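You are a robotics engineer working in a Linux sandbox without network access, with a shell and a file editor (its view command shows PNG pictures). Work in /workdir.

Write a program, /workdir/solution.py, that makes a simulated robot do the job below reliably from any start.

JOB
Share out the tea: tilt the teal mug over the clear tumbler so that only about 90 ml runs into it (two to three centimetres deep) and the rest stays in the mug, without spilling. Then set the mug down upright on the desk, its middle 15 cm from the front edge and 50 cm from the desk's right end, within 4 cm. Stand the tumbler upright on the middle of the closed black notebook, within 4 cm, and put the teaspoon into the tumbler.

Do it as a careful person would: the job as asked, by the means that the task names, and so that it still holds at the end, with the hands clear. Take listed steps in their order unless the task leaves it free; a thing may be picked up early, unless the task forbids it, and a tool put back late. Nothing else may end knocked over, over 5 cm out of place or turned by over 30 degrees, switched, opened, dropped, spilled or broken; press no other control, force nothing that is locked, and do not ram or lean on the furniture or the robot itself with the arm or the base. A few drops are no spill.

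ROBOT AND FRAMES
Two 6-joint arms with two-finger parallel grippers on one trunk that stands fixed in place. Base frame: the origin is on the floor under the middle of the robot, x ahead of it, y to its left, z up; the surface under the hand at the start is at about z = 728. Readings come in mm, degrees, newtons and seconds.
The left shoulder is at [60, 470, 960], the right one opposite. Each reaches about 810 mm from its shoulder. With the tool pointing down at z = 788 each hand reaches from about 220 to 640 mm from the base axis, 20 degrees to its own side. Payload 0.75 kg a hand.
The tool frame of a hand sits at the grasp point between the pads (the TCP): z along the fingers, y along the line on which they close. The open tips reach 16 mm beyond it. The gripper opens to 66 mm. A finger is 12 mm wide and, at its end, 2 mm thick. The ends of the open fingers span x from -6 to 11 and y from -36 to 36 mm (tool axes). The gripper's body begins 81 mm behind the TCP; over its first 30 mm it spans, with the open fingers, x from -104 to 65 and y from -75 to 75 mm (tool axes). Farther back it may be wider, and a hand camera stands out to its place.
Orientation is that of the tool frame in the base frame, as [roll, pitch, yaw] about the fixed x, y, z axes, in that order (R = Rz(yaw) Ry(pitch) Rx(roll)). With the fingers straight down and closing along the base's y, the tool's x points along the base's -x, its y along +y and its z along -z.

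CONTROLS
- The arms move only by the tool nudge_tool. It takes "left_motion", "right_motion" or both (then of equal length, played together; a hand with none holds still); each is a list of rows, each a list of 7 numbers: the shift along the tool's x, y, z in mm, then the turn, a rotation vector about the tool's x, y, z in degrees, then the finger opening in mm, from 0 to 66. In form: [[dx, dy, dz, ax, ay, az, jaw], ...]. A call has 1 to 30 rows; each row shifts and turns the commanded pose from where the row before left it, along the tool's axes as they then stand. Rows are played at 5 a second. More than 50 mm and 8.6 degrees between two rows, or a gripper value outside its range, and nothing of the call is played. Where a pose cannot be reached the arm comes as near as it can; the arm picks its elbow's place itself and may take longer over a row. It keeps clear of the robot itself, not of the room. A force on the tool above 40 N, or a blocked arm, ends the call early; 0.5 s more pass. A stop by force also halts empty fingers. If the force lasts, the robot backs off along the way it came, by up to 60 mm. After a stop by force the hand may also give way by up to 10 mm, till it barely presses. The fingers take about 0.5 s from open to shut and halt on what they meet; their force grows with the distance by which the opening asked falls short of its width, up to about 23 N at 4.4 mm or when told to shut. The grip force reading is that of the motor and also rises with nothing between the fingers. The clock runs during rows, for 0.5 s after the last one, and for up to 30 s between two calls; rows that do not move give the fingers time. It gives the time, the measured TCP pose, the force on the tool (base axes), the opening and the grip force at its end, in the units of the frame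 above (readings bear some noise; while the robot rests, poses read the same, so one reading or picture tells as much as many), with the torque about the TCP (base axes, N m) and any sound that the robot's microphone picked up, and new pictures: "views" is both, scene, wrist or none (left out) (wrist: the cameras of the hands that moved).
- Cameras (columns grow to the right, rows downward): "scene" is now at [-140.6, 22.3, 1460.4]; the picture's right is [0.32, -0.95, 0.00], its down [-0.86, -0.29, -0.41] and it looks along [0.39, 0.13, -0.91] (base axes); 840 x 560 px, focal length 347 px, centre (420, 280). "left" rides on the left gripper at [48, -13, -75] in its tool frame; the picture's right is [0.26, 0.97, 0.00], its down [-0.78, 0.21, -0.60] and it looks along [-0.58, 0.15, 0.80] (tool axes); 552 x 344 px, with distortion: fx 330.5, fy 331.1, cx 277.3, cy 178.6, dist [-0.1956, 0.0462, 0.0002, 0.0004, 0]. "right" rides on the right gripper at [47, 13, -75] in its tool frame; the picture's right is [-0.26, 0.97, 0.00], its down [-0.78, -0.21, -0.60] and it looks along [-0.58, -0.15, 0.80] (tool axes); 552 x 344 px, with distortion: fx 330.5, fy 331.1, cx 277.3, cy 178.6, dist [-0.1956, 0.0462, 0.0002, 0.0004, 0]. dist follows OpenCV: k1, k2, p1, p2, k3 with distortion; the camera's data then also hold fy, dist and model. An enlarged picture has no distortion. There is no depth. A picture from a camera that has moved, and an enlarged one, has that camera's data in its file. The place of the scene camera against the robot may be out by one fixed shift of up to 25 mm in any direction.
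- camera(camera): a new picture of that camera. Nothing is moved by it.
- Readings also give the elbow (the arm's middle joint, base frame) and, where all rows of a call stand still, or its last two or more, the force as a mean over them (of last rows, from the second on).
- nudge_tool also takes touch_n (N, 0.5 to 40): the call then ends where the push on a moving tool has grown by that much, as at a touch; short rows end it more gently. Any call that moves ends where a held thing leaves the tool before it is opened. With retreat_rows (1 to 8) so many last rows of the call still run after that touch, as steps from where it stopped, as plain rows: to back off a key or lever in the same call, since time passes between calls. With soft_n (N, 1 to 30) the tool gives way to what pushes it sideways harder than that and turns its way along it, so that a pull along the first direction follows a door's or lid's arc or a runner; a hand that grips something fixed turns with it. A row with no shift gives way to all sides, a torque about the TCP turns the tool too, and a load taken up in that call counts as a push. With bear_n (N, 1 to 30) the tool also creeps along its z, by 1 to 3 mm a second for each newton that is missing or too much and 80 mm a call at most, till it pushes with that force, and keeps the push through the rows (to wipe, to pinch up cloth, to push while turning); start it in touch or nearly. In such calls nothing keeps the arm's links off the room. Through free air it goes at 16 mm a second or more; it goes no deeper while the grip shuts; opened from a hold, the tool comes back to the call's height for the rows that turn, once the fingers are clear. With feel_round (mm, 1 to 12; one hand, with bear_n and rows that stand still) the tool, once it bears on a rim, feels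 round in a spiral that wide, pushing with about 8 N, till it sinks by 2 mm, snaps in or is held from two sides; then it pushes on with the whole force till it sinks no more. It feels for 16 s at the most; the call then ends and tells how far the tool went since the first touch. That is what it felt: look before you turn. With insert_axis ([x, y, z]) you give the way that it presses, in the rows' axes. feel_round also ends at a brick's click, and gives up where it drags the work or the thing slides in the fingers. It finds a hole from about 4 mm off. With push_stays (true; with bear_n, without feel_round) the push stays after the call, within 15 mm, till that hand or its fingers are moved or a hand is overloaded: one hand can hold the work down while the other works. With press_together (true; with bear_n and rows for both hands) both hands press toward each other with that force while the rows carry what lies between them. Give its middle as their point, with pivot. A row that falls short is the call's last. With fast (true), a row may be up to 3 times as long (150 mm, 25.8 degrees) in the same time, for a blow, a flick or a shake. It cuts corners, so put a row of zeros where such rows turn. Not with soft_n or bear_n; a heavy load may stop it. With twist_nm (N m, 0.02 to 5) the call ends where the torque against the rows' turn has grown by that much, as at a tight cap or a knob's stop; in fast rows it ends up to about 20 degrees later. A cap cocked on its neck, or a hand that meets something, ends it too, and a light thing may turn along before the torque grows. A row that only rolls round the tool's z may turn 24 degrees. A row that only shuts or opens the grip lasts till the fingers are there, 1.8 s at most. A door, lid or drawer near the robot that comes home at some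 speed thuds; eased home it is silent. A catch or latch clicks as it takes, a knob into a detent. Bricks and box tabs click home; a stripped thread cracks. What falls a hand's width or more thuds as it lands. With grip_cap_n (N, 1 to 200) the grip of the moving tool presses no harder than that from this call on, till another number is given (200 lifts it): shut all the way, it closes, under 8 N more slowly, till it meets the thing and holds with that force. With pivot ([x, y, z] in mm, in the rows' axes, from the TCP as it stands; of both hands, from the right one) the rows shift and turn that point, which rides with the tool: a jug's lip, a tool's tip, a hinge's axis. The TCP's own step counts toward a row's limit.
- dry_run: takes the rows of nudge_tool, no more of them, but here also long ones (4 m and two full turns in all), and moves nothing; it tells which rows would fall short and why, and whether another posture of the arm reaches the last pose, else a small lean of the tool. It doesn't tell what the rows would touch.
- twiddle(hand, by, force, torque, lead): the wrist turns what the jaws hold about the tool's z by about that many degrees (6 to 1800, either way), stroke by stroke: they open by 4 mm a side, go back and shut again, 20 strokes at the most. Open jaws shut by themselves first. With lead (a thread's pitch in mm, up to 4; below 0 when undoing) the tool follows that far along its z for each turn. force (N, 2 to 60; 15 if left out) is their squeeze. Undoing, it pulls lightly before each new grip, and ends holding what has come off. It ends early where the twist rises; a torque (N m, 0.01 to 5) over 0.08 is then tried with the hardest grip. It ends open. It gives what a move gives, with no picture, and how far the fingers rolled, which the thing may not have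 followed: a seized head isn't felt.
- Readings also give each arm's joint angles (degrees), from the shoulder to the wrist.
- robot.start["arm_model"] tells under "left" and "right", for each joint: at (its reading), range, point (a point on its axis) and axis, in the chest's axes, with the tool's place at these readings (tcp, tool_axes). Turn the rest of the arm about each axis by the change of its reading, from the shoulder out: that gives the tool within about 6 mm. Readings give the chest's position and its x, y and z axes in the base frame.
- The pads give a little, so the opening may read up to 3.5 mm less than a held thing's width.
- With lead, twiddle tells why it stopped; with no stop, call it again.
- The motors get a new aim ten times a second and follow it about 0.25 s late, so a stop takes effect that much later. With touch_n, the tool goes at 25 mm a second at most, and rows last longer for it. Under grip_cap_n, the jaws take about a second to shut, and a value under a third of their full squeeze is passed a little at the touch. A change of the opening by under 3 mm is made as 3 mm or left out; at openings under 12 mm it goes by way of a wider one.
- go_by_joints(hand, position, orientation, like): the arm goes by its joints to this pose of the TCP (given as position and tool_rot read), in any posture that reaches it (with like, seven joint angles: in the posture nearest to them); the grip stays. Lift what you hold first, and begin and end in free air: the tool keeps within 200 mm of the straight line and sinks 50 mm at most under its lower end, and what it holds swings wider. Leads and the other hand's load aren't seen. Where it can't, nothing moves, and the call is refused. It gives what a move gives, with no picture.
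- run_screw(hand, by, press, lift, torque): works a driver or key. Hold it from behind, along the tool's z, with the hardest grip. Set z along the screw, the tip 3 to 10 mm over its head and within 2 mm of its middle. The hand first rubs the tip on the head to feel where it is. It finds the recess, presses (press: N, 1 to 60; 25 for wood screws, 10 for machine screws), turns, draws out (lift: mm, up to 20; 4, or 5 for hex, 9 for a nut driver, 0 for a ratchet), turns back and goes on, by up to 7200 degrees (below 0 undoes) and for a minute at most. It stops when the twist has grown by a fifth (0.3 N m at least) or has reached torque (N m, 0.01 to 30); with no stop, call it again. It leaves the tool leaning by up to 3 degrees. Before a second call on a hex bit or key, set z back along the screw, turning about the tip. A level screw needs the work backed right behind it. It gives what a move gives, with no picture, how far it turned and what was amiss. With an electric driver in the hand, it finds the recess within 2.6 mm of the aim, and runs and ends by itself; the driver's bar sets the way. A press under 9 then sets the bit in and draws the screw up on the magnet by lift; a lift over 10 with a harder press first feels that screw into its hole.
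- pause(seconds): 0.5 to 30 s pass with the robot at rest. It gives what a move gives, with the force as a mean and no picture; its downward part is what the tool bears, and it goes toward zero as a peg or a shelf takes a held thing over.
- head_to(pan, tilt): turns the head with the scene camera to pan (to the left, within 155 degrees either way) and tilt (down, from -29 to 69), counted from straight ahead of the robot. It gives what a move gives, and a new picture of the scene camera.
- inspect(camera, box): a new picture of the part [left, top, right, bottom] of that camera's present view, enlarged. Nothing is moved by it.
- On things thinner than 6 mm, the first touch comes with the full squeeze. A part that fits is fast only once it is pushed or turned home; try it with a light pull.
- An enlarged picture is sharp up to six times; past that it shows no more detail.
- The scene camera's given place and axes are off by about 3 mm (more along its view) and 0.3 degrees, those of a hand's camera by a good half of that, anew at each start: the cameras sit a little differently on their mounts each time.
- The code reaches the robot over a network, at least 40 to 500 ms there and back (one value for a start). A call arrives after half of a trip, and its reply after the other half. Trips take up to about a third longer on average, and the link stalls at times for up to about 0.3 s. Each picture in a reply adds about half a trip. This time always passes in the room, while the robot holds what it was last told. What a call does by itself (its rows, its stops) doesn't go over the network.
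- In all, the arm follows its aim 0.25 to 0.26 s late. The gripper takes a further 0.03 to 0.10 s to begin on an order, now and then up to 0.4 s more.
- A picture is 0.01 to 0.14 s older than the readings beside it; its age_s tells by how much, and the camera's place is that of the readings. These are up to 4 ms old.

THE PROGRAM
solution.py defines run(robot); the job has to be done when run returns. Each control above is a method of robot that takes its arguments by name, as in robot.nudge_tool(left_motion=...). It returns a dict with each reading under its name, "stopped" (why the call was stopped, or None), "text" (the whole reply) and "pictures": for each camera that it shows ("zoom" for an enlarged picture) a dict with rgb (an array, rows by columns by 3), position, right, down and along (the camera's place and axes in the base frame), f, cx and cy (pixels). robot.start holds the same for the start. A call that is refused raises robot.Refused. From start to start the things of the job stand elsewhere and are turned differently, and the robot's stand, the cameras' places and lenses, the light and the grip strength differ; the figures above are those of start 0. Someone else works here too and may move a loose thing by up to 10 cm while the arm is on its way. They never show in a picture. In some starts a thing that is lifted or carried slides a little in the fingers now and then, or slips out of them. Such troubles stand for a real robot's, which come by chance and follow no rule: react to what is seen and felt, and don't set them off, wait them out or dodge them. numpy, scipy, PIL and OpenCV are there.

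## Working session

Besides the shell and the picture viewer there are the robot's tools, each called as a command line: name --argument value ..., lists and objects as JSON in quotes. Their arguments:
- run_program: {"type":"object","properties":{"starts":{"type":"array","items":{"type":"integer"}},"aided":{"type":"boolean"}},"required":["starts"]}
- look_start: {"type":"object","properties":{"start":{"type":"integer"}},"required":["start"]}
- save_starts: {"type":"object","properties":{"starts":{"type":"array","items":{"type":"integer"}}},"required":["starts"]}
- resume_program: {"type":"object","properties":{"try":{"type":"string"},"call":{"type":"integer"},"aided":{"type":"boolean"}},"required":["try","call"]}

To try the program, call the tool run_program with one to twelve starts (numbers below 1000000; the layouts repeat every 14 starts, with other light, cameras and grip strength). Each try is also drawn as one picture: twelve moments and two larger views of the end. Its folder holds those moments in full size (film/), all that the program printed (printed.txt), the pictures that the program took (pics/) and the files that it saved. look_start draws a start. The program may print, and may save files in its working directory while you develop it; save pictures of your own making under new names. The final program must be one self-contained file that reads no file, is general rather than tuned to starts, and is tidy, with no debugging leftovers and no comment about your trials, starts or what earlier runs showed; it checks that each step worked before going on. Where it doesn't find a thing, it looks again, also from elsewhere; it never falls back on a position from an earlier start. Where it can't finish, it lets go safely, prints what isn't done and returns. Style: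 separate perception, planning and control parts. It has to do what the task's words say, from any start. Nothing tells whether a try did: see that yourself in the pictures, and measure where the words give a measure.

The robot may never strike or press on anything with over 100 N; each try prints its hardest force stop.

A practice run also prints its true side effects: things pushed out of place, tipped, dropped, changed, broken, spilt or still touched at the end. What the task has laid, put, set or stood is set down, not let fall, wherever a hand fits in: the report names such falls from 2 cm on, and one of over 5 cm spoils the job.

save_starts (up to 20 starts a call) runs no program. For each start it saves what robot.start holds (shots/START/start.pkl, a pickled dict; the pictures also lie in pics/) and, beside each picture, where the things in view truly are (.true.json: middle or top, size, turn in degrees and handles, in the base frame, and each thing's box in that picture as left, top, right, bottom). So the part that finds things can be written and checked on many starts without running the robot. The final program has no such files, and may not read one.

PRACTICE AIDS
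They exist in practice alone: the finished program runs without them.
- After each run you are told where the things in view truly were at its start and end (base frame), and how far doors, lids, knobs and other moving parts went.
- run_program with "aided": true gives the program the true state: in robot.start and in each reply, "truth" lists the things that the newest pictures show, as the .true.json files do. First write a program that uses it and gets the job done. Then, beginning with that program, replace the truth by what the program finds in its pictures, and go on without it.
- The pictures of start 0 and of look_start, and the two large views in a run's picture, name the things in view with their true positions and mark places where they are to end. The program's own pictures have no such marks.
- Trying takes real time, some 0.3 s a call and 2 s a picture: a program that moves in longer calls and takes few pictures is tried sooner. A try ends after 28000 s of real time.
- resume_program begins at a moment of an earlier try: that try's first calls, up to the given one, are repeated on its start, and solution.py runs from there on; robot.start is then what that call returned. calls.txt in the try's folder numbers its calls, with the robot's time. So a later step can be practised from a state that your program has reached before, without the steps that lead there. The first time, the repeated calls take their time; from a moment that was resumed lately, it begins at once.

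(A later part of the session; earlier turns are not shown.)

```bash
cd /workdir/dev; cat src/c_things.py
```

```text
# ======================================================================================
# Perception: the things
# ======================================================================================

Vessel = namedtuple("Vessel", "rim axis handle", defaults=(UP, None))
Flat = namedtuple("Flat", "centre yaw")
Edge = namedtuple("Edge", "point outward")


def camera_shift(view, guess=(0, 0, 0), spread=(25, 25, 25)):
    """How far the head camera lies from its given place, by the edges of the robot's platform."""
    def outline(shift):
        front = np.linspace([PLATFORM_FRONT, -520, PLATFORM_TOP], [PLATFORM_FRONT, 520, PLATFORM_TOP], 60)
        contours = [Contour(front - shift, heading(0), -view.red)]
        for sign in (-1, 1):
            side = np.linspace([-160, sign * PLATFORM_SIDE, PLATFORM_TOP], [160, sign * PLATFORM_SIDE, PLATFORM_TOP], 50)
            contours.append(Contour(side - shift, heading(90 * sign), -view.red))
        return contours

    fit = fit_outline(view, outline, guess, spread, [45, 25, 12, 6, 3], contrast=0.2)
    return fit.params if fit.quality > 0.4 else None


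def mug_outline(view, rim, axis):
    """The white rim, the two sides and the rounded foot of the mug."""
    toward = view.position - rim
    above = toward @ axis
    toward = toward - above * axis
    nearness = min(MUG_RADIUS / np.linalg.norm(toward), 0.99)
    toward = unit(toward)
    across = np.cross(axis, toward)
    contours = [Contour(*circle(rim - 0.3 * axis, axis, MUG_RADIUS - 0.4), view.red)]
    for sign in (-1, 1):
        outward = nearness * toward + sign * np.sqrt(1 - nearness ** 2) * across
        side = rim + MUG_RADIUS * outward - np.linspace(8, MUG_HEIGHT - 10, 25)[:, None] * axis
        contours.append(Contour(side, outward, view.teal))
    arc = np.linspace(-1, 1, 40)
    arc = arc * np.arccos(nearness) if above > -MUG_HEIGHT else np.pi + arc * np.arccos(-nearness)
    outward = np.cos(arc)[:, None] * toward + np.sin(arc)[:, None] * across
    rounding = 8.0
    foot = rim - (MUG_HEIGHT - rounding) * axis + (MUG_RADIUS - rounding) * outward
    return contours + [Contour(foot, outward - axis, view.teal, pad=rounding)]


def teal_blobs(view, z):
    """Places at height z of the teal patches that may belong to the mug, the largest first."""
    r, g, b = np.moveaxis(view.rgb, -1, 0)
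    mask = (view.teal > 0.25) & (g > 0.75 * b) & (b > 0.6 * g) & (g > 40)
    _, _, stats, centres = cv2.connectedComponentsWithStats(mask.astype(np.uint8))
    places = view.on_plane(centres[1:], z)
    areas = stats[1:, cv2.CC_STAT_AREA] / view.scale(places) ** 2
    return [places[i] for i in np.argsort(-areas) if 200 < areas[i] < 20000 and np.linalg.norm(places[i, :2]) < 1000]


def rim_places(view, image, centre, size, ridge):
    """Places around a centre where a rim shows, as a dark ridge or a bright edge, the best first."""
    margin = int(TUMBLER_RADIUS) + 5
    values, seen, points = view.top_view(image, centre, np.add(size, 2 * margin), 1.0)
    values = np.where(seen, values, np.nan)
    rows, columns = np.subtract(values.shape, 2 * margin)

    def shifted(offset):
        row, column = margin + offset[:2].round().astype(int)
        return values[row:row + rows, column:column + columns]

    score = np.zeros((rows, columns), np.float32)
    for outward in heading(np.arange(0, 360, 6)):
        inner, middle, outer = (shifted(outward * (TUMBLER_RADIUS + d)) for d in (-3, 0, 3))
        score += np.nan_to_num(np.clip(np.minimum(inner, outer) - middle if ridge else (inner - outer) / 3, -0.03, 0.15))
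    places = []
    for _ in range(3):
        row, column = np.unravel_index(score.argmax(), score.shape)
        places.append(points[margin + row, margin + column])
        cv2.circle(score, (int(column), int(row)), 8, -9, -1)
    return places


def find_mug(view, near):
    """The mug standing on the desk near a place."""
    rim = at_height(near, DESK + MUG_HEIGHT)
    fit = best_fit(fit_outline(view, lambda p: mug_outline(view, p, UP), place, [20, 20, 1], [12, 8, 4, 2, 2])
                   for place in rim_places(view, view.red, rim, (150, 150), ridge=False))
    if fit.quality < 0.55:
        return None
    rim = at_height(fit.params, rim[2])
    return Vessel(rim, UP, handle_bearing(view, rim))


def mug_body(mug, margin):
    """Points that span the mug without its handle, grown by a margin."""
    return np.vstack([circle(mug.rim + z * mug.axis, mug.axis, MUG_RADIUS + margin)[0] for z in (margin / 2, 8 - margin - MUG_HEIGHT)])


def find_held_mug(view, guess):
    """The mug in the air, near a guess of its pose."""
    sway = turn_onto(UP, guess.axis)

    def pose(p):
        return guess.rim + p[:3], turn(sway @ [p[3], p[4], 0]) @ guess.axis

    fit = best_fit(fit_outline(view, lambda p: mug_outline(view, *pose(p)), [*offset, 0, 0, 0], [20, 20, 15, 8, 8],
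                               [15, 12, 8, 4, 2, 2]) for offset in ((0, 0), (15, 0), (-15, 0), (0, 15), (0, -15)))
    return Vessel(*pose(fit.params)) if fit.quality > 0.45 else None


def handle_bearing(view, rim):
    """The way the handle points, from the teal that shows beside the mug's body."""
    body = view.silhouette(mug_body(Vessel(rim), 2))
    evidence = ((view.teal > 0.12) - np.float32(0.4)) * (body == 0)
    evidence = cv2.GaussianBlur(evidence, (0, 0), 2 * view.scale(rim))
    arc = np.radians(np.linspace(-80, 80, 40))
    radii, drops = MUG_RADIUS + (HANDLE_REACH - 5 - MUG_RADIUS) * np.cos(arc), 44 + 30 * np.sin(arc)
    bearings = np.arange(-180, 180, 3.0)
    handles = rim + radii[None, :, None] * heading(bearings)[:, None] - drops[None, :, None] * UP
    return float(bearings[sample(evidence, view.project(handles)).sum(1).argmax()])


def glass_rim(view, rim, axis):
    return [Contour(*circle(rim, axis, TUMBLER_RADIUS), view.light, ridge=2.0)]


def white_rim(view, rim, axis):
    return [Contour(*circle(rim, axis, MUG_RADIUS), view.red)]


def tea_below_rim(view, rim, bore, drops):
    """How far below a rim the tea stands, from where it meets the far wall."""
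    outward = heading(bearing(rim - view.position) + np.linspace(-35, 35, 30))
    fit = best_fit(fit_outline(view, lambda p: [Contour(rim - p[0] * UP + bore * outward, outward, -view.light)],
                               [drop], [20], [6, 3, 2], contrast=0.15) for drop in drops)
    return float(fit.params[0]) if fit.quality > 0.6 else None


def tea_in_mug(view, mug):
    rim = fit_outline(view, lambda p: mug_outline(view, p, UP), mug.rim, [10, 10, 10], [3, 2, 2]).params
    drop = tea_below_rim(view, rim, MUG_BORE, range(20, 80, 10))
    return None if drop is None else np.pi * MUG_BORE ** 2 * (MUG_DEPTH - drop) / 1000


def tea_in_tumbler(view, tumbler):
    drop = tea_below_rim(view, tumbler.rim, TUMBLER_BORE, range(30, 80, 8))
    return None if drop is None else np.pi * TUMBLER_BORE ** 2 * (TUMBLER_HEIGHT - TUMBLER_FLOOR - drop) / 1000


def find_tumbler(view, near, size, floor=DESK, least=0.45):
    """The tumbler standing on a floor, within an area around a place, if at least this share of its rim shows."""
    rim = at_height(near, floor + TUMBLER_HEIGHT)
    fit = best_fit(fit_outline(view, lambda p: glass_rim(view, p, UP), place, [10, 10, 1], [3, 2, 2], contrast=0.06)
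                   for place in rim_places(view, view.light, rim, size, ridge=True))
    return Vessel(at_height(fit.params, rim[2])) if fit.quality > least else None


def find_rim(view, guess, outline, reach):
    """A vessel's rim as a hand's camera sees it, within reach of a guess."""
    sway = turn_onto(UP, guess.axis)

    def pose(p):
        return guess.rim + p[:3], turn(sway @ [p[3], p[4], 0]) @ guess.axis

    steps = np.arange(-(reach // 10), reach // 10 + 1) * 10
    fit = best_fit(fit_outline(view, lambda p: outline(view, *pose(p)), [*sway @ [a, b, 0], 0, 0], [15, 15, 10, 3, 3],
                               [8, 4, 2, 2], contrast=0.08) for a, b in product(steps, steps))
    return Vessel(*pose(fit.params), guess.handle) if fit.quality > 0.45 else None


def find_held_rim(view, gripped, tool, outline):
    """A vessel in the fingers, which may have slid and swung since it was gripped."""
    def pose(p):
        swing = turn(tool.axes @ [p[3], p[4], 0])
        rim = gripped.rim + tool.axes @ [p[0], p[1], 0] - p[2] * gripped.axis
        return tool.position + swing @ (rim - tool.position), swing @ gripped.axis

    fit = best_fit(fit_outline(view, lambda p: outline(view, *pose(p)), [0, 0, slide, 0, swing], [2, 2, 10, 2, 8], [6, 4, 2, 2], contrast=0.08)
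                   for slide, swing in product((0, 10, 20, 30), (0, -14, 14)))
    return Vessel(*pose(fit.params)) if fit.quality > 0.6 else None


def template_grid(half, step, yaw):
    """Coordinates along and across a thing with this yaw, for the cells of a template."""
    x, y = np.meshgrid(*[np.arange(-int(half / step), int(half / step) + 1) * step] * 2, indexing="ij")
    c, s, _ = heading(yaw)
    return c * x + s * y, c * y - s * x


def best_match(scorer, yaws, points):
    """Score, place and yaw of the best cell that a scorer gives over all yaws."""
    matches = []
    for yaw in yaws:
        score = scorer(yaw)
        matches.append((float(score.max()), points[np.unravel_index(score.argmax(), score.shape)], float(yaw)))
    return max(matches, key=lambda match: match[0])


def find_notebook(view, near, size):
    """The black notebook, within an area around a place."""
    top, step = DESK + NOTEBOOK_THICKNESS, 4.0
    rgb, seen, points = view.top_view(view.rgb, at_height(near, top), np.add(size, 280), step)
    brightness = rgb.max(-1)
    dark = (1 - 2 * ramp(brightness / np.median(brightness[seen]), 0.45, 0.7)) * seen

    def scorer(yaw):
        along, across = template_grid(160, step, yaw)
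        beyond = np.maximum(np.abs(along) - NOTEBOOK_LENGTH / 2, np.abs(across) - NOTEBOOK_WIDTH / 2)
        return np.minimum(correlate(dark, beyond < -2), correlate(-dark, (beyond > 4) & (beyond < 20)) + 0.2)

    score, centre, yaw = best_match(scorer, range(0, 180, 4), points)

    def outline(p):
        contours = []
        for quarter in range(4):
            depth, width = (NOTEBOOK_LENGTH, NOTEBOOK_WIDTH)[::-1 if quarter % 2 else 1]
            outward, along = heading(p[2] + 90 * quarter), heading(p[2] + 90 * quarter + 90)
            side = at_height(p, top) + outward * depth / 2 + np.linspace(-0.45, 0.45, 30)[:, None] * width * along
            contours.append(Contour(side, outward, -view.red))
        return contours

    fit = fit_outline(view, outline, [*centre[:2], yaw], [8, 8, 4], [12, 8, 6])
    return Flat(at_height(fit.params, top), fit.params[2]) if score > 0.5 else None


def spoon_shape(along):
    """Half width and height of the spoon at distances from its middle toward the bowl."""
    handle = np.interp(along, [-70, -67, -62, -45, 0, 18, 26], [0, 3.5, 4.5, 4.3, 2.8, 2.2, 3.5], left=-9, right=-9)
    bowl = 14.3 * np.sqrt(np.maximum(1 - ((along - 47) / 23) ** 2, 0))
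    height = np.interp(along, [-70, -50, -20, 10, 25, 70], [2, 3, 8, 13, 11, 8])
    return np.where(along > SPOON_LENGTH / 2, -9, np.where(along > 24, np.maximum(bowl, handle), handle)), height


def find_spoon(view, near, size, yaws=range(0, 360, 5)):
    """The teaspoon on the desk, within an area around a place; its yaw points to the bowl."""
    step = 1.5
    warmth, seen, points = view.top_view(view.warmth, at_height(near, DESK + 7), np.add(size, 170), step)
    wood = np.percentile(warmth[seen], 70)
    metal = ramp(1 - warmth / wood, 0.15, 0.55)
    metal, bare = metal * seen, (1 - metal) * seen

    def scorer(yaw):
        along, across = template_grid(86, step, yaw)
        beside = np.abs(across) - spoon_shape(along)[0]
        score = 1.0
        for part in (along < 22, along > 26):
            margins = [correlate(bare, part & (beside > 4) & (beside < 11) & (sign * across > 0)) for sign in (-1, 1)]
            score = score * np.maximum(correlate(metal, part & (beside < 0.5)) + np.minimum(*margins) - 1, 0)
        return np.sqrt(score)

    score, centre, yaw = best_match(scorer, yaws, points)

    def outline(p):
        along = np.r_[np.linspace(-69, 22, 40), 47 - 22.8 * np.cos(np.linspace(0.3, np.pi, 30))]
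        half_width, height = spoon_shape(along)
        spine = p[:3] + along[:, None] * heading(p[3]) + height[:, None] * UP
        sides = [spine + half_width[:, None] * heading(p[3] + side) for side in (-90, 90)]
        return [Contour(points, points - spine, -view.warmth) for points in sides]

    fit = fit_outline(view, outline, [*centre[:2], DESK, yaw], [6, 6, 2, 4], [5, 3, 2, 2], contrast=0.1 * wood)
    return Flat(at_height(fit.params, DESK), fit.params[3]) if score > 0.3 and fit.quality > 0.4 else None


def changes(view, before, centre, size, centre_before=None):
    """Where a picture differs from an earlier one, on a level grid of millimetres; and the grid's points."""
    now, seen, points = view.top_view(view.rgb, centre, size, 1.0)
    then, seen_then, _ = before.top_view(before.rgb, centre if centre_before is None else centre_before, size, 1.0)
    ratio = np.log((now + 15) / (then + 15))
    ratio -= np.median(ratio[seen & seen_then], 0)
    return ramp(np.abs(ratio).max(-1), 0.25, 0.5) * (seen & seen_then), points


def find_held_spoon(view, before, frame):
    """The level shift of the held teaspoon's bowl from where a frame puts it, by a picture taken without it."""
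    along = np.linspace(0, SPOON_LENGTH / 2, 50)
    half_width, height = spoon_shape(along)
    bowl = frame.position + frame.axes @ [47, 0, 8]
    template = np.zeros((141, 141), np.uint8)
    for x, radius, z in zip(along, half_width, height):
        section = frame.position + np.array([[x, -radius, z], [x, radius, z], [x, 0, z - 0.5 * radius]]) @ frame.axes.T
        cells = view.on_plane(view.project(section), bowl[2]) - bowl + 70
        cv2.fillConvexPoly(template, cells[:, 1::-1].round().astype(np.int32), 1)
    template = cv2.morphologyEx(template, cv2.MORPH_CLOSE, np.ones((3, 3)))
    beside = cv2.distanceTransform(1 - template, cv2.DIST_L2, 3)
    changed, points = changes(view, before, bowl, (220, 220))
    score = (correlate(changed, template) - correlate(changed, (beside > 3) & (beside < 9)))[70:-70, 70:-70]
    return points[70:-70, 70:-70][np.unravel_index(score.argmax(), score.shape)] - bowl if score.max() > 0.3 else None


def spoon_shows_in(view, tumbler, before, tumbler_before):
    """Whether something has come to stand in the tumbler's tea since an earlier picture."""
    surface, surface_before = (vessel.rim - 0.55 * TUMBLER_HEIGHT * UP for vessel in (tumbler, tumbler_before))
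    changed, points = changes(view, before, surface, (120, 120), surface_before)
    inside = np.linalg.norm(points - surface, axis=-1) < TUMBLER_BORE - 3
    return cv2.erode(changed, np.ones((2, 2)))[inside].sum() > 30


def bare_wood(view, near, size, step):
    """The desk top around a place, seen from above: its colours and where it is bare."""
    rgb, seen, _ = view.top_view(view.rgb, at_height(near, DESK), size, step)
    warmth = (rgb[..., 0] - rgb[..., 2]) / (rgb[..., 0] + rgb[..., 2] + 40)
    wood = seen & (warmth > 0.6 * np.percentile(warmth[seen], 80))
    return rgb, cv2.erode(wood.astype(np.uint8), np.ones((9, 9))) > 0


def wood_grain(view, near):
    """The bearing of the desk's grain, which runs along it, taken toward the robot's right."""
    rgb, wood = bare_wood(view, near, (400, 700), 1.5)
    dx, dy = np.gradient(cv2.GaussianBlur(np.log(rgb.sum(-1) + 30), (0, 0), 1.5))
    slopes = (dx + 1j * dy)[wood]
    return float(np.degrees(np.angle((slopes ** 2 / (np.abs(slopes) ** 2 + 1e-5)).sum())) / 2 - 90)


def edge_lengths(view, centre, size, outward, desk_colour, beyond):
    """For lines square to a bearing: over how many millimetres each has the desk on its inside only."""
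    step, band = 2.0, 5
    rgb, seen, points = view.top_view(view.rgb, centre, size, step, outward)
    colour = np.log(rgb + 12) - np.log(desk_colour + 12)
    unlit = cv2.dilate((~seen | (rgb.max(-1) < 0.38 * desk_colour[0])).astype(np.uint8), np.ones((band, 1))) > 0
    tint = np.linalg.norm(colour - colour.mean(-1, keepdims=True), axis=-1)
    desk = ramp(tint, 0.24, 0.14) * ramp(colour.mean(-1), -0.45, -0.25) * ~unlit
    desk = ramp(cv2.blur(desk, (7, band)), 0.5, 0.9)
    colour, lasting = cv2.blur(colour, (3, band)), 1.0
    for rows in range(band + 1, band + 2 + int(beyond / step), band):
        change = ramp(np.linalg.norm(colour - np.roll(colour, -rows, 0), axis=-1), 0.15, 0.4)
        lasting = np.minimum(lasting, change * (1 - 0.8 * np.roll(desk, -rows, 0)))
    lengths = step * (desk * lasting * ~np.roll(unlit, -band - 1, 0)).sum(1)
    return lengths[:-rows], points[:-rows, points.shape[1] // 2] + (band + 1) / 2 * step * heading(outward)


def find_edge(view, inside, centre, size, outward, beyond):
    """The desk's edge that faces about this bearing: the first clear one in an area around a centre."""
    rgb, wood = bare_wood(view, inside, (250, 400), 2.0)
    if wood.sum() < 300:
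        return None
    scans = [(*edge_lengths(view, at_height(centre, DESK), size, outward + swing, np.median(rgb[wood], 0), beyond), outward + swing)
             for swing in range(-6, 7)]
    longest = max(lengths.max() for lengths, _, _ in scans)
    if longest < 70:
        return None
    lines = [(lengths[i], i, points[i], angle) for lengths, points, angle in scans for i in np.flatnonzero(lengths > 0.55 * longest)]
    first = min(line[1] for line in lines)
    _, _, point, angle = max((line for line in lines if line[1] < first + 20), key=lambda line: line[0])
    return Edge(point, angle)


def aim_by_landmark(view, pivot, seen_at, true_place):
    """Turns a hand's camera about the wrist so that a landmark shows at its true place."""
    correction = turn_onto(unit(seen_at - pivot), unit(true_place - pivot))
    view.position = true_place + correction @ (view.position - seen_at)
    view.axes = view.axes @ correction.T
```

```bash
cd /workdir/dev; cat src/d_plan.py src/e_arm.py
```

```text
# ======================================================================================
# Planning: the arms' kinematics and free room
# ======================================================================================

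SHOULDERS = {"left": np.array([60.0, 470.0, 960.0]), "right": np.array([60.0, -470.0, 960.0])}
UPPER_ARM, FOREARM, WRIST_TO_TCP, ELBOW_SET = 305.9, 300.0, 200.0, 11.3
JOINT_LOW = np.array([-170.0, -100.0, 18.0, -172.0, -102.0, -172.0])
JOINT_HIGH = np.array([170.0, 67.0, 165.0, 172.0, 122.0, 172.0])
STRETCHED = 48.0  # with the elbow straighter than this, the joints' friction alone reads as a force that stops the arm
FINGER_TIP, FINGER_MIDDLE, FINGER_TAPER = 16.0, 2.5, 15.0
HAND_BODY = np.array([*product((-104, -60, -20, 20, 65), (-75, -25, 25, 75), (-81, -111)),
                      *product((-45, 45), (-45, 45), (-160, -220))], float)
FINGER = np.array([[0, 0, 16], [12, 0, 16], [5, 50, -20], [0, 110, -10], [-8, 0, -65], [-8, 70, -65]], float)
FINGERS = np.array([*product([0], (-22, 22), (16, -20)), *product((-15, 15), (-40, 40), [-55])], float)
FREE_DEPTH = 420.0  # the monitor and the speakers stand farther from the desk's front edge


def about_z(degrees):
    c, s = np.cos(np.radians(degrees)), np.sin(np.radians(degrees))
    return np.array([[c, -s, 0], [s, c, 0], [0, 0, 1]])


def about_y(degrees):
    c, s = np.cos(np.radians(degrees)), np.sin(np.radians(degrees))
    return np.array([[c, 0, s], [0, 1, 0], [-s, 0, c]])


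def compose(a, b):
    return Pose(a.position + a.axes @ b.position, a.axes @ b.axes)


def invert(pose):
    return Pose(-pose.axes.T @ pose.position, pose.axes.T)


def moved(pose, shift):
    return Pose(pose.position + shift, pose.axes)


def wrist_of(tool):
    return tool.position - WRIST_TO_TCP * tool.axes[:, 2]


def tool_pose(side, joints):
    base = about_z(joints[0])
    upper, fore = base @ about_y(joints[1] + ELBOW_SET), base @ about_y(joints[1] + joints[2])
    axes = fore @ about_z(joints[3]) @ about_y(joints[4]) @ about_z(joints[5])
    return Pose(SHOULDERS[side] + UPPER_ARM * upper[:, 2] + FOREARM * fore[:, 2] + WRIST_TO_TCP * axes[:, 2], axes)


def joints_for(side, tool, near=(0, 0, 0, 0, 90, 0)):
    """The posture for a tool pose that is nearest to another, or None where there is none."""
    wrist = wrist_of(tool) - SHOULDERS[side]
    span = np.linalg.norm(wrist)
    bend = (span ** 2 - UPPER_ARM ** 2 - FOREARM ** 2) / (2 * UPPER_ARM * FOREARM)
    if abs(bend) >= 1:
        return None
    raised = np.arccos((UPPER_ARM ** 2 + span ** 2 - FOREARM ** 2) / (2 * UPPER_ARM * span))
    arm = [bearing(wrist), np.degrees(np.arccos(wrist[2] / span) - raised) - ELBOW_SET, np.degrees(np.arccos(bend)) + ELBOW_SET]
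    m = (about_z(arm[0]) @ about_y(arm[1] + arm[2])).T @ tool.axes
    roll, pitch, spin = np.degrees([np.arctan2(m[1, 2], m[0, 2]), np.arccos(np.clip(m[2, 2], -1, 1)), np.arctan2(m[2, 1], -m[2, 0])])
    joints = min(np.r_[arm, roll, pitch, spin], np.r_[arm, wrap(roll + 180), -pitch, wrap(spin + 180)],
                 key=lambda q: abs(wrap(q[3] - near[3])) + abs(q[4] - near[4]))
    return joints if (joints > JOINT_LOW).all() and (joints < JOINT_HIGH).all() else None


def strain(joints):
    """Grows from 0 as a posture nears a joint's end, the straight wrist or the stretched elbow."""
    room = np.minimum(joints - JOINT_LOW, JOINT_HIGH - joints) / [20, 10, 15, 20, 15, 15]
    stretch = max(STRETCHED + 20 - joints[2], 0) / 20
    return float((np.maximum(1 - np.r_[room, abs(joints[4]) / 25], 0) ** 2).sum() + stretch ** 2)


class Room:
    """What a hand has to keep clear of: the desk, the platform, the desk's back and the vessels."""

    def __init__(self, front=None, vessels=()):
        self.front = front
        self.posts = [(vessel.rim, MUG_RADIUS) for vessel in vessels]
        self.posts += [(v.rim + (HANDLE_REACH - 16) * heading(v.handle) - 8 * UP, 16.0) for v in vessels if v.handle is not None]

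    def distance(self, points):
        """The least distance from these points to anything but the desk's top."""
        x, y, z = points.T
        distances = [np.max([x - PLATFORM_FRONT, np.abs(y) - PLATFORM_SIDE, z - PLATFORM_TOP], 0)]
        distances += [np.maximum(np.hypot(x - top[0], y - top[1]) - radius, z - top[2]) for top, radius in self.posts]
        if self.front is not None:
            distances.append(FREE_DEPTH + (points - self.front.point) @ heading(self.front.outward))
        return float(np.min(distances))

    def clearance(self, tool, fingers=True):
        body = tool.position + HAND_BODY @ tool.axes.T
        tips = tool.position + FINGERS @ tool.axes.T
        return min(self.distance(np.vstack([body, tips]) if fingers else body), body[:, 2].min() - DESK - NOTEBOOK_THICKNESS)

    def crowding(self, tool, fingers=True):
        """Grows from 0 as the hand comes near something; endless where it would touch."""
        clearance = self.clearance(tool, fingers)
        return np.inf if clearance < 2 else max(1 - clearance / 35, 0) ** 2


def track(side, tools, joints):
    """The postures that follow these tool poses on from a posture, or None."""
    path = [joints]
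    for tool in tools:
        joints = joints_for(side, tool, joints)
        if joints is None or np.abs(joints - path[-1]).max() > 40:
            return None
        path.append(joints)


def straight(side, joints, target):
    start = tool_pose(side, joints)
    shift, twist = target.position - start.position, turn_vector(target.axes @ start.axes.T)
    return track(side, (Pose(start.position + t * shift, turn(t * twist) @ start.axes) for t in np.linspace(0, 1, 13)[1:]), joints)


def swing(side, joints, target, room):
    """A way from posture to posture for the empty hand, arched as high as it needs to be."""
    t = np.linspace(0, 1, 25)[:, None]
    paths = [joints + t * (target - joints) - arch * np.sin(np.pi * t) * [0, 1, 0, 0, 0, 0] for arch in (0, 6, 12, 20)]
    clearances = [min(room.clearance(tool_pose(side, q)) for q in path[1:-1]) for path in paths]
    return paths[int(np.argmax(np.minimum(clearances, 35)))]


def carry(side, joints, grip, target):
    """A way on which a held thing turns about the vertical and tilts as little and as late as it can."""
    start = compose(tool_pose(side, joints), invert(grip))
    first, last = bearing(start.axes[:, 0]), bearing(target.axes[:, 0])
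    leaning = about_z(-first) @ start.axes
    tilting = turn_vector(about_z(-last) @ target.axes @ leaning.T)
    spin = wrap(last - first)
    lateness = (2, 1, 0.6) if tilt_of(target.axes[:, 2]) > tilt_of(start.axes[:, 2]) else (0.6, 1, 2)
    for angle, power in product((spin, spin - np.copysign(360, spin)), lateness):
        poses = (Pose(start.position + t * (target.position - start.position),
                      about_z(first + t * angle) @ turn(t ** power * tilting) @ leaning) for t in np.linspace(0, 1, 31)[1:])
        path = track(side, (compose(pose, grip) for pose in poses), joints)
        if path is not None and max(map(strain, path)) < max(strain(path[0]), strain(path[-1])) + 0.5:
            return path
    return None


def cheapest(options):
    """The feasible ones of (cost, choice) pairs, the cheapest first."""
    return sorted((option for option in options if np.isfinite(option[0])), key=lambda option: option[0])


def posture_cost(side, tool, room, rise, fingers=True):
    """How awkward it is to come down to a tool pose from a rise above it."""
    high, low = joints_for(side, moved(tool, rise * UP)), joints_for(side, tool)
    if high is None or low is None or np.abs(high - low).max() > 60:
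        return np.inf
    return max(strain(high), strain(low)) + room.crowding(tool, fingers)


# ======================================================================================
# Planning: grips, the pour and the places
# ======================================================================================
# A vessel's frame lies at the middle of its rim, with z along its axis and x toward the
# fingers. The spoon's frame lies under its middle, with x toward the bowl. A grip is the
# tool's pose in the frame of what it holds.

Grasp = namedtuple("Grasp", "side frame grip")
RIM_BITE, HOVER, CARRY_GAP = 20.0, 75.0, 30.0
SPOON_BITE = -35.0
MUG_RISE, TUMBLER_RISE, SPOON_RISE = TUMBLER_HEIGHT + CARRY_GAP, 50.0, 110.0


def upright(position, facing):
    return Pose(np.asarray(position, float), about_z(facing))


def lifted(grasp, rise):
    """The posture with the thing grasped and raised."""
    return joints_for(grasp.side, moved(compose(grasp.frame, grasp.grip), rise * UP))


def rim_grip(lean, flip):
    """One finger inside the wall and one outside, the hand leaning along the rim, the wedge of the pad centred."""
    axes = about_z(90 * flip - 180) @ about_y(180 + lean)
    depth = RIM_BITE + FINGER_TIP - max(abs(lean) - FINGER_TAPER, 0) / 2
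    edges = np.r_[0, depth * np.tan(np.radians([lean - FINGER_TAPER, lean + FINGER_TAPER]))]
    tip = np.array([MUG_RADIUS - 2, flip * (edges.min() + edges.max()) / 2, -depth])
    return Pose(tip - axes @ [FINGER_MIDDLE, 0, FINGER_TIP], axes)


def grip_of(vessel, tool):
    """The grip with which a tool at this pose holds this vessel."""
    closing = tool.axes[:, 1] * np.sign(tool.axes[:, 1] @ (tool.position - vessel.rim))
    across = unit(np.cross(vessel.axis, closing))
    return compose(invert(Pose(vessel.rim, np.stack([np.cross(across, vessel.axis), across, vessel.axis], 1))), tool)


def rim_grasps(vessel, room, rise):
    """The ways to take a vessel by its rim, the easiest first."""
    facings = np.arange(0, 360, 15) if vessel.handle is None else vessel.handle + np.array([-110, -90, -70, 70, 90, 110])
    options = []
    for side, flip, lean, facing in product(SHOULDERS, (1, -1), (0, -10, 10, -18, 18, -26, 26), facings):
        grasp = Grasp(side, upright(vessel.rim, facing), rim_grip(lean, flip))
        in_view = flip == (1 if side == "right" else -1)
        cost = posture_cost(side, compose(grasp.frame, grasp.grip), room, rise)
        options.append((cost + (lean / (40 if lean > 0 else 30)) ** 2 + 0.05 * (not in_view), grasp))
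    return cheapest(options)


def set_down_way(side, joints, grip, spots, room, rise):
    """Cost, frame and way for standing a held vessel at one of some frames, coming from a rise above."""
    start = bearing(compose(tool_pose(side, joints), invert(grip)).axes[:, 0])
    options = cheapest((cost + posture_cost(side, compose(frame, grip), room, rise)
                        + 0.1 * abs(wrap(bearing(frame.axes[:, 0]) - start)) / 90, frame) for cost, frame in spots)
    for cost, frame in options[:6]:
        way = carry(side, joints, grip, moved(frame, rise * UP))
        if way is not None and straight(side, way[-1], compose(frame, grip)) is not None:
            return cost, frame, way
    return None


def mug_spots(goal, handle_offset, room):
    """Frames that put the mug, handle included, on its goal or as near to it as there is room."""
    spots = []
    for facing, shift in product(np.arange(0, 360, 20), [np.zeros(3), *(d * heading(a) for d in (20, 60) for a in range(0, 360, 45))]):
        handle = heading(facing + handle_offset)
        rim = at_height(goal, DESK + MUG_HEIGHT) - (HANDLE_REACH - MUG_RADIUS) / 4 * handle + shift
        outline = np.vstack([circle(rim, UP, MUG_RADIUS, 12)[0], rim + HANDLE_REACH * handle]) - 50 * UP
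        free = room.distance(outline)
        if free > 10:
            spots.append((np.linalg.norm(shift) / 20 + max(1 - free / 50, 0), upright(rim, facing)))
    return sorted(spots, key=lambda spot: spot[0])[:40]


def tumbler_spots(notebook):
    """Frames that put the tumbler on the notebook's middle, or nearer to a hand that cannot reach so far."""
    middle = notebook.centre + TUMBLER_HEIGHT * UP
    places = [(0.0, middle)] + [(cost, middle + shift * heading(bearing(shoulder - middle)))
                                for cost, shift in ((0.4, 15), (1.5, 38)) for shoulder in SHOULDERS.values()]
    return [(cost, upright(place, facing)) for cost, place in places for facing in range(0, 360, 15)]


def transfer_grasps(vessel, spots, room, rise):
    """The grasps with which one hand takes a vessel to one of some frames, the best first."""
    places, plans = {}, []
    for cost, grasp in rim_grasps(vessel, room, rise):
        kind = (grasp.side, grasp.grip.axes.round(2).tobytes())
        if kind not in places:
            places[kind] = min((extra + posture_cost(grasp.side, compose(frame, grasp.grip), room, rise) for extra, frame in spots), default=np.inf)
        plans.append((cost + places[kind], grasp))
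    return [grasp for _, grasp in cheapest(plans)[:10] if set_down_way(grasp.side, lifted(grasp, rise), grasp.grip, spots, room, rise)]


def mug_holds(tilt):
    """How much tea stays in the mug at a tilt."""
    x = (np.arange(100) + 0.5) / 50 * MUG_BORE - MUG_BORE
    depth = np.maximum(MUG_DEPTH - (MUG_BORE - x) * np.tan(np.radians(tilt)), 0)
    return float((2 * np.sqrt(MUG_BORE ** 2 - x ** 2) * depth).mean() * 2 * MUG_BORE / 1000)


def tilt_holding(volume):
    tilts = np.arange(89.0, 9.0, -1.0)
    return float(np.interp(volume, [mug_holds(tilt) for tilt in tilts], tilts))


def pour_frame(tumbler, facing, tilt, rise=0.0):
    """The mug's frame with its lip over the tumbler and its side just clear of the glass."""
    height = max(35 / np.tan(np.radians(tilt)) + 13, 24) + rise
    axes = about_z(facing) @ about_y(-tilt)
    return Pose(tumbler.rim + 4 * heading(facing) + height * UP + MUG_RADIUS * axes[:, 0], axes)


def ready_frame(tumbler, facing, tilt):
    """Like pour_frame, but with all of the mug above the glass."""
    frame = pour_frame(tumbler, facing, tilt)
    lowest = frame.position - MUG_RADIUS * frame.axes[:, 0] - MUG_HEIGHT * frame.axes[:, 2]
    return moved(frame, (tumbler.rim[2] + CARRY_GAP - lowest[2]) * UP)


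def pour_tilts(start, end):
    """The tilt row by row: briskly past the first drops, a short hold, and quickly back."""
    forth = np.linspace(start, end, int(np.ceil((end - start) / 2.3)) + 1)[1:]
    return np.r_[forth, [end] * 5, np.linspace(end, start - 4, 7)[1:]]


def pour_way(side, joints, grip, tumbler, tilt, room, eye):
    """The side from which the held mug best pours, seen side-on from the eye, and the way there."""
    sight = bearing(tumbler.rim - eye)
    options = []
    for facing in np.arange(0, 360, 10):
        frames = [ready_frame(tumbler, facing, tilt), *(pour_frame(tumbler, facing, t) for t in np.linspace(tilt + 8, 92, 12))]
        tools = [compose(frame, grip) for frame in frames]
        first = joints_for(side, tools[0])
        path = None if first is None else track(side, tools, first)
        if path is not None:
            hurry = np.abs(np.diff(path[2:], axis=0)).max() / 20
            cost = max(map(strain, path)) + max(map(room.crowding, tools)) + hurry + np.cos(np.radians(facing - sight)) ** 2
            options.append((cost, (facing, frames[0], first)))
    for cost, (facing, frame, first) in cheapest(options)[:4]:
        way = carry(side, joints, grip, frame)
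        if way is not None and np.abs(way[-1] - first).max() < 1:
            return cost, facing, way
    return None


def pour_grasps(mug, tumbler, goal, tilt, room, eye):
    """The grasps with which one hand takes the mug, pours from it and reaches its goal, the best first."""
    options = []
    for cost, grasp in [option for option in rim_grasps(mug, room, MUG_RISE) if gap(goal, SHOULDERS[option[1].side]) < 620][:36]:
        way = pour_way(grasp.side, lifted(grasp, MUG_RISE), grasp.grip, tumbler, tilt, room, eye)
        if way:
            options.append((cost + way[0], grasp))
    return [grasp for _, grasp in cheapest(options)]


def spoon_grip(lean):
    """The finger tips on the desk at either edge of the handle, pointing toward the bowl by a lean."""
    axes = about_y(180 - lean)
    corner = 12 * max(np.sin(np.radians(lean)), 0)
    return Pose(np.array([SPOON_BITE, 0, corner]) - FINGER_TIP * axes[:, 2], axes)


def spoon_frame(tumbler, facing, slope):
    """The spoon's frame where it stands in the tumbler, its bowl's tip just above the floor."""
    axes = about_z(facing) @ about_y(slope)
    tip = tumbler.rim + (TUMBLER_FLOOR + 3 - TUMBLER_HEIGHT) * UP + 0.55 * (90 - slope) * heading(facing)
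    return Pose(tip - axes @ [SPOON_LENGTH / 2, 0, 8], axes)


def spoon_entry(tumbler, facing, slope):
    """The spoon's frame with the bowl's tip above the middle of the tumbler."""
    axes = spoon_frame(tumbler, facing, slope).axes
    return Pose(tumbler.rim + CARRY_GAP * UP - axes @ [SPOON_LENGTH / 2 - 8, 0, 8], axes)


def spoon_way(side, joints, grip, tumbler, room, eye):
    """Cost, facing, slope and way for bringing the held spoon over the tumbler, in sight of the eye."""
    sight = bearing(tumbler.rim - eye)
    options = []
    for facing, slope in product(np.arange(0, 360, 15), (60, 68, 76)):
        high, low = (compose(frame(tumbler, facing, slope), grip) for frame in (spoon_entry, spoon_frame))
        first = joints_for(side, high)
        path = None if first is None else straight(side, first, low)
        if path is not None:
            hiding = 3 * max(-np.cos(np.radians(facing - sight)), 0)
            options.append((max(map(strain, path)) + room.crowding(low, False) + hiding + (76 - slope) / 80, (facing, slope)))
    for cost, (facing, slope) in cheapest(options)[:12]:
        way = carry(side, joints, grip, spoon_entry(tumbler, facing, slope))
        if way is not None and straight(side, way[-1], compose(spoon_frame(tumbler, facing, slope), grip)) is not None:
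            return cost, facing, slope, way
    return None


def spoon_grasps(spoon, tumbler, room, eye):
    """The grasps with which one hand takes the spoon and stands it in the tumbler, the best first."""
    grasps, options = [], []
    for side, lean, askew in product(SHOULDERS, (20, 10, 0, -10, -20, -30), (0, -7, 7, -14, 14)):
        grasp = Grasp(side, upright(spoon.centre, spoon.yaw + askew), spoon_grip(lean))
        cost = posture_cost(side, compose(grasp.frame, grasp.grip), room, SPOON_RISE)
        grasps.append((cost + abs(10 - lean) / 100 + (askew / 14) ** 2, grasp))
    for cost, grasp in cheapest(grasps)[:12]:
        way = spoon_way(grasp.side, lifted(grasp, SPOON_RISE), grasp.grip, tumbler, room, eye)
        if way:
            options.append((cost + way[0], grasp))
    return [grasp for _, grasp in cheapest(options)]


def looking_tool(side, camera, facing, room):
    """A posture with the fingers down and the hand's camera near a place, looking about this way."""
    tools = (Pose(camera - 75 * UP + 48 * heading(facing + askew), about_z(facing + askew) @ about_y(180)) for askew in (0, -20, 20, -40, 40))
    postures = (joints_for(side, tool) for tool in tools if room.clearance(tool) > 20)
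    return next((joints for joints in postures if joints is not None and strain(joints) < 0.5), None)


# ======================================================================================
# Control: arms and head
# ======================================================================================

class Mishap(Exception):
    """A step went wrong in a way that a fresh look and a new try may mend."""


class Stall(Mishap):
    """The stretched arm was stopped by the friction of its own joints."""


def required(value, complaint):
    if value is None:
        raise Mishap(complaint)
    return value


class Arm:
    """Moves one arm through postures, making up for the sag and the friction of its joints."""

    FRICTION = np.array([0.15, 1.0, 0.4, 0.2, 0.15, 0.15])
    MIRROR = {"left": np.array([-1, 1, 1, -1, 1, -1]), "right": np.ones(6)}
    MOST_ROWS = 30

    def __init__(self, robot, side):
        self.robot, self.side = robot, side
        self._read(robot.start)
        self._rebase()
        self.sag = np.zeros(6)
        self.opening = float(np.clip(self.width, 0, 66))

    def _read(self, reply):
        self.joints = np.delete(reply[f"{self.side}_joint angles"], 2) * self.MIRROR[self.side]
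        self.tool = Pose(np.array(reply[f"{self.side}_position"], float),
                         Rotation.from_euler("xyz", reply[f"{self.side}_tool_rot"], degrees=True).as_matrix())
        self.width = reply[f"{self.side}_width"]

    def _rebase(self):
        self.wanted, self.command, self.slack = self.joints, self.joints, np.zeros(6)

    def follow(self, postures, pressing=False):
        """Plays one posture per row. Unless the hand is pressing on something, its sag is learned."""
        rows, last = [], tool_pose(self.side, self.command)
        wanted, slack, command = self.wanted, self.slack, self.command
        for posture in postures:
            slack = np.clip(slack + (posture - wanted) / 0.15, -1, 1)
            wanted, command = posture, posture + self.sag + self.FRICTION * slack
            command[2] = max(command[2], ELBOW_SET + 5)
            pose = tool_pose(self.side, command)
            step = compose(invert(last), pose)
            rows.append([*step.position.tolist(), *turn_vector(step.axes).tolist(), self.opening])
            last = pose
        try:
            reply = self.robot.nudge_tool(**{f"{self.side}_motion": rows})
        except self.robot.Refused as refusal:
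            raise Mishap(f"the {self.side} arm refused a move: {refusal}") from refusal
        self._read(reply)
        self.wanted, self.slack, self.command = wanted, slack, command
        if reply["stopped"]:
            self._rebase()
            stalled = "force" in reply["stopped"] and self.joints[2] < STRETCHED + 7
            raise (Stall if stalled else Mishap)(f"the {self.side} arm was {reply['stopped'].split(';')[0]}")
        if not pressing:
            self.sag = np.clip(command - self.joints - self.FRICTION * slack, -5, 5)
            self.wanted = self.joints

    def _glide(self, path, pace):
        tools = [tool_pose(self.side, joints) for joints in path]
        steps = [max(np.linalg.norm(b.position - a.position) / pace, np.linalg.norm(turn_vector(b.axes @ a.axes.T)) / 5.5,
                     np.abs(change).max() / 8, 1e-6) for a, b, change in zip(tools, tools[1:], np.diff(path, axis=0))]
        progress = np.r_[0, np.cumsum(steps)]
        calls = int(np.ceil(1.5 * progress[-1] / (self.MOST_ROWS - 2)))
        t = np.linspace(0, 1, int(1.5 * progress[-1] / calls) + 2)[1:]
        for call in range(calls):
            marks = (call + np.r_[t * t * (3 - 2 * t), 1]) * progress[-1] / calls
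            self.follow(np.stack([np.interp(marks, progress, angles) for angles in path.T], 1))

    def move(self, path, pace=30.0):
        """Goes along a path of postures, easing in and out, at most pace millimetres a row."""
        for _ in range(5):
            try:
                return self._glide(path, pace)
            except Stall:
                passed = min(np.linalg.norm(path - self.joints, axis=1).argmin() + 1, len(path) - 1)
                path = np.vstack([self.joints, path[passed:]])
        raise Mishap(f"the {self.side} arm cannot get on")

    def go(self, posture, room):
        self.move(swing(self.side, self.joints, required(posture, "a place is out of reach"), room), pace=32)

    def reach(self, tool, pace=15.0, within=3.0):
        """Goes straight to a tool pose and makes good what is left of the way."""
        for _ in range(3):
            if np.linalg.norm(tool.position - self.tool.position) < within and \
                    np.linalg.norm(turn_vector(tool.axes @ self.tool.axes.T)) < 1.5:
                break
            self.move(required(straight(self.side, self.joints, tool), "a place is out of reach"), pace)

    def rise(self, height, pace=15.0):
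        """Goes straight up as much of a height as the arm can."""
        paths = (straight(self.side, self.joints, moved(self.tool, share * height * UP)) for share in (1, 0.7, 0.4))
        self.move(required(next((path for path in paths if path is not None), None), "the arm cannot rise"), pace)

    def touch_down(self, most):
        """Lowers the hand in small steps until it falls behind its aim, then lets it rest on what it has met."""
        start = tool_pose(self.side, self.joints)
        for depth in np.arange(3.0, most + 7, 3.0):
            posture = required(joints_for(self.side, moved(start, -depth * UP), self.joints), "a place is out of reach")
            self.follow([(self.wanted + posture) / 2, posture], pressing=True)
            if self.tool.position[2] - (start.position[2] - depth) > 5.0:
                self.wanted, self.slack = self.joints, -0.5 * self.slack
                self.follow([self.wanted] * 2, pressing=True)
                return
        raise Mishap("the hand met nothing where it should have")

    def set_fingers(self, opening, pressing=False):
        self.opening = opening
        self.follow([self.wanted] * 3, pressing)

    def look(self):
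        """A picture from the hand's camera, with the fingers blocked out."""
        view = View(self.robot.camera(camera=self.side)["pictures"][self.side])
        for sign in (-1, 1):
            finger = (FINGER + [0, self.width / 2, 0]) * [1, sign, 1]
            view.blocked |= view.silhouette(self.tool.position + finger @ self.tool.axes.T)
        return view


class Head:
    """The scene camera, with its place corrected by the platform that it sees."""

    def __init__(self, robot):
        self.robot = robot
        self.shift = self.whole = self.position = self.offset = None

    def turn(self, pan=0.0, tilt=66.0):
        picture = self.robot.head_to(pan=pan, tilt=tilt)["pictures"]["scene"]
        if self.shift is None:
            self.shift = required(camera_shift(View(picture)), "the platform's edges are not to be seen")
        shift = camera_shift(View(picture), self.shift, (20, 20, 0.5))
        self.whole = View(picture, self.shift if shift is None else shift)
        self.position = self.whole.position
        self.offset = self.position - picture["position"]
        return self.whole

    def zoom(self, place, span=0.0):
        """An enlarged picture of a place, at least a span wide."""
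        size = np.array([self.whole.width, self.whole.height])
        half = np.array([3, 2]) * np.clip(round(span * self.whole.scale(place) / 6), 24, size[1] // 4)
        centre = np.clip(self.whole.project(place).round(), half, size - half)
        box = [int(edge) for edge in (*(centre - half), *(centre + half))]
        return View(self.robot.inspect(camera="scene", box=box)["pictures"]["zoom"], self.offset)
```

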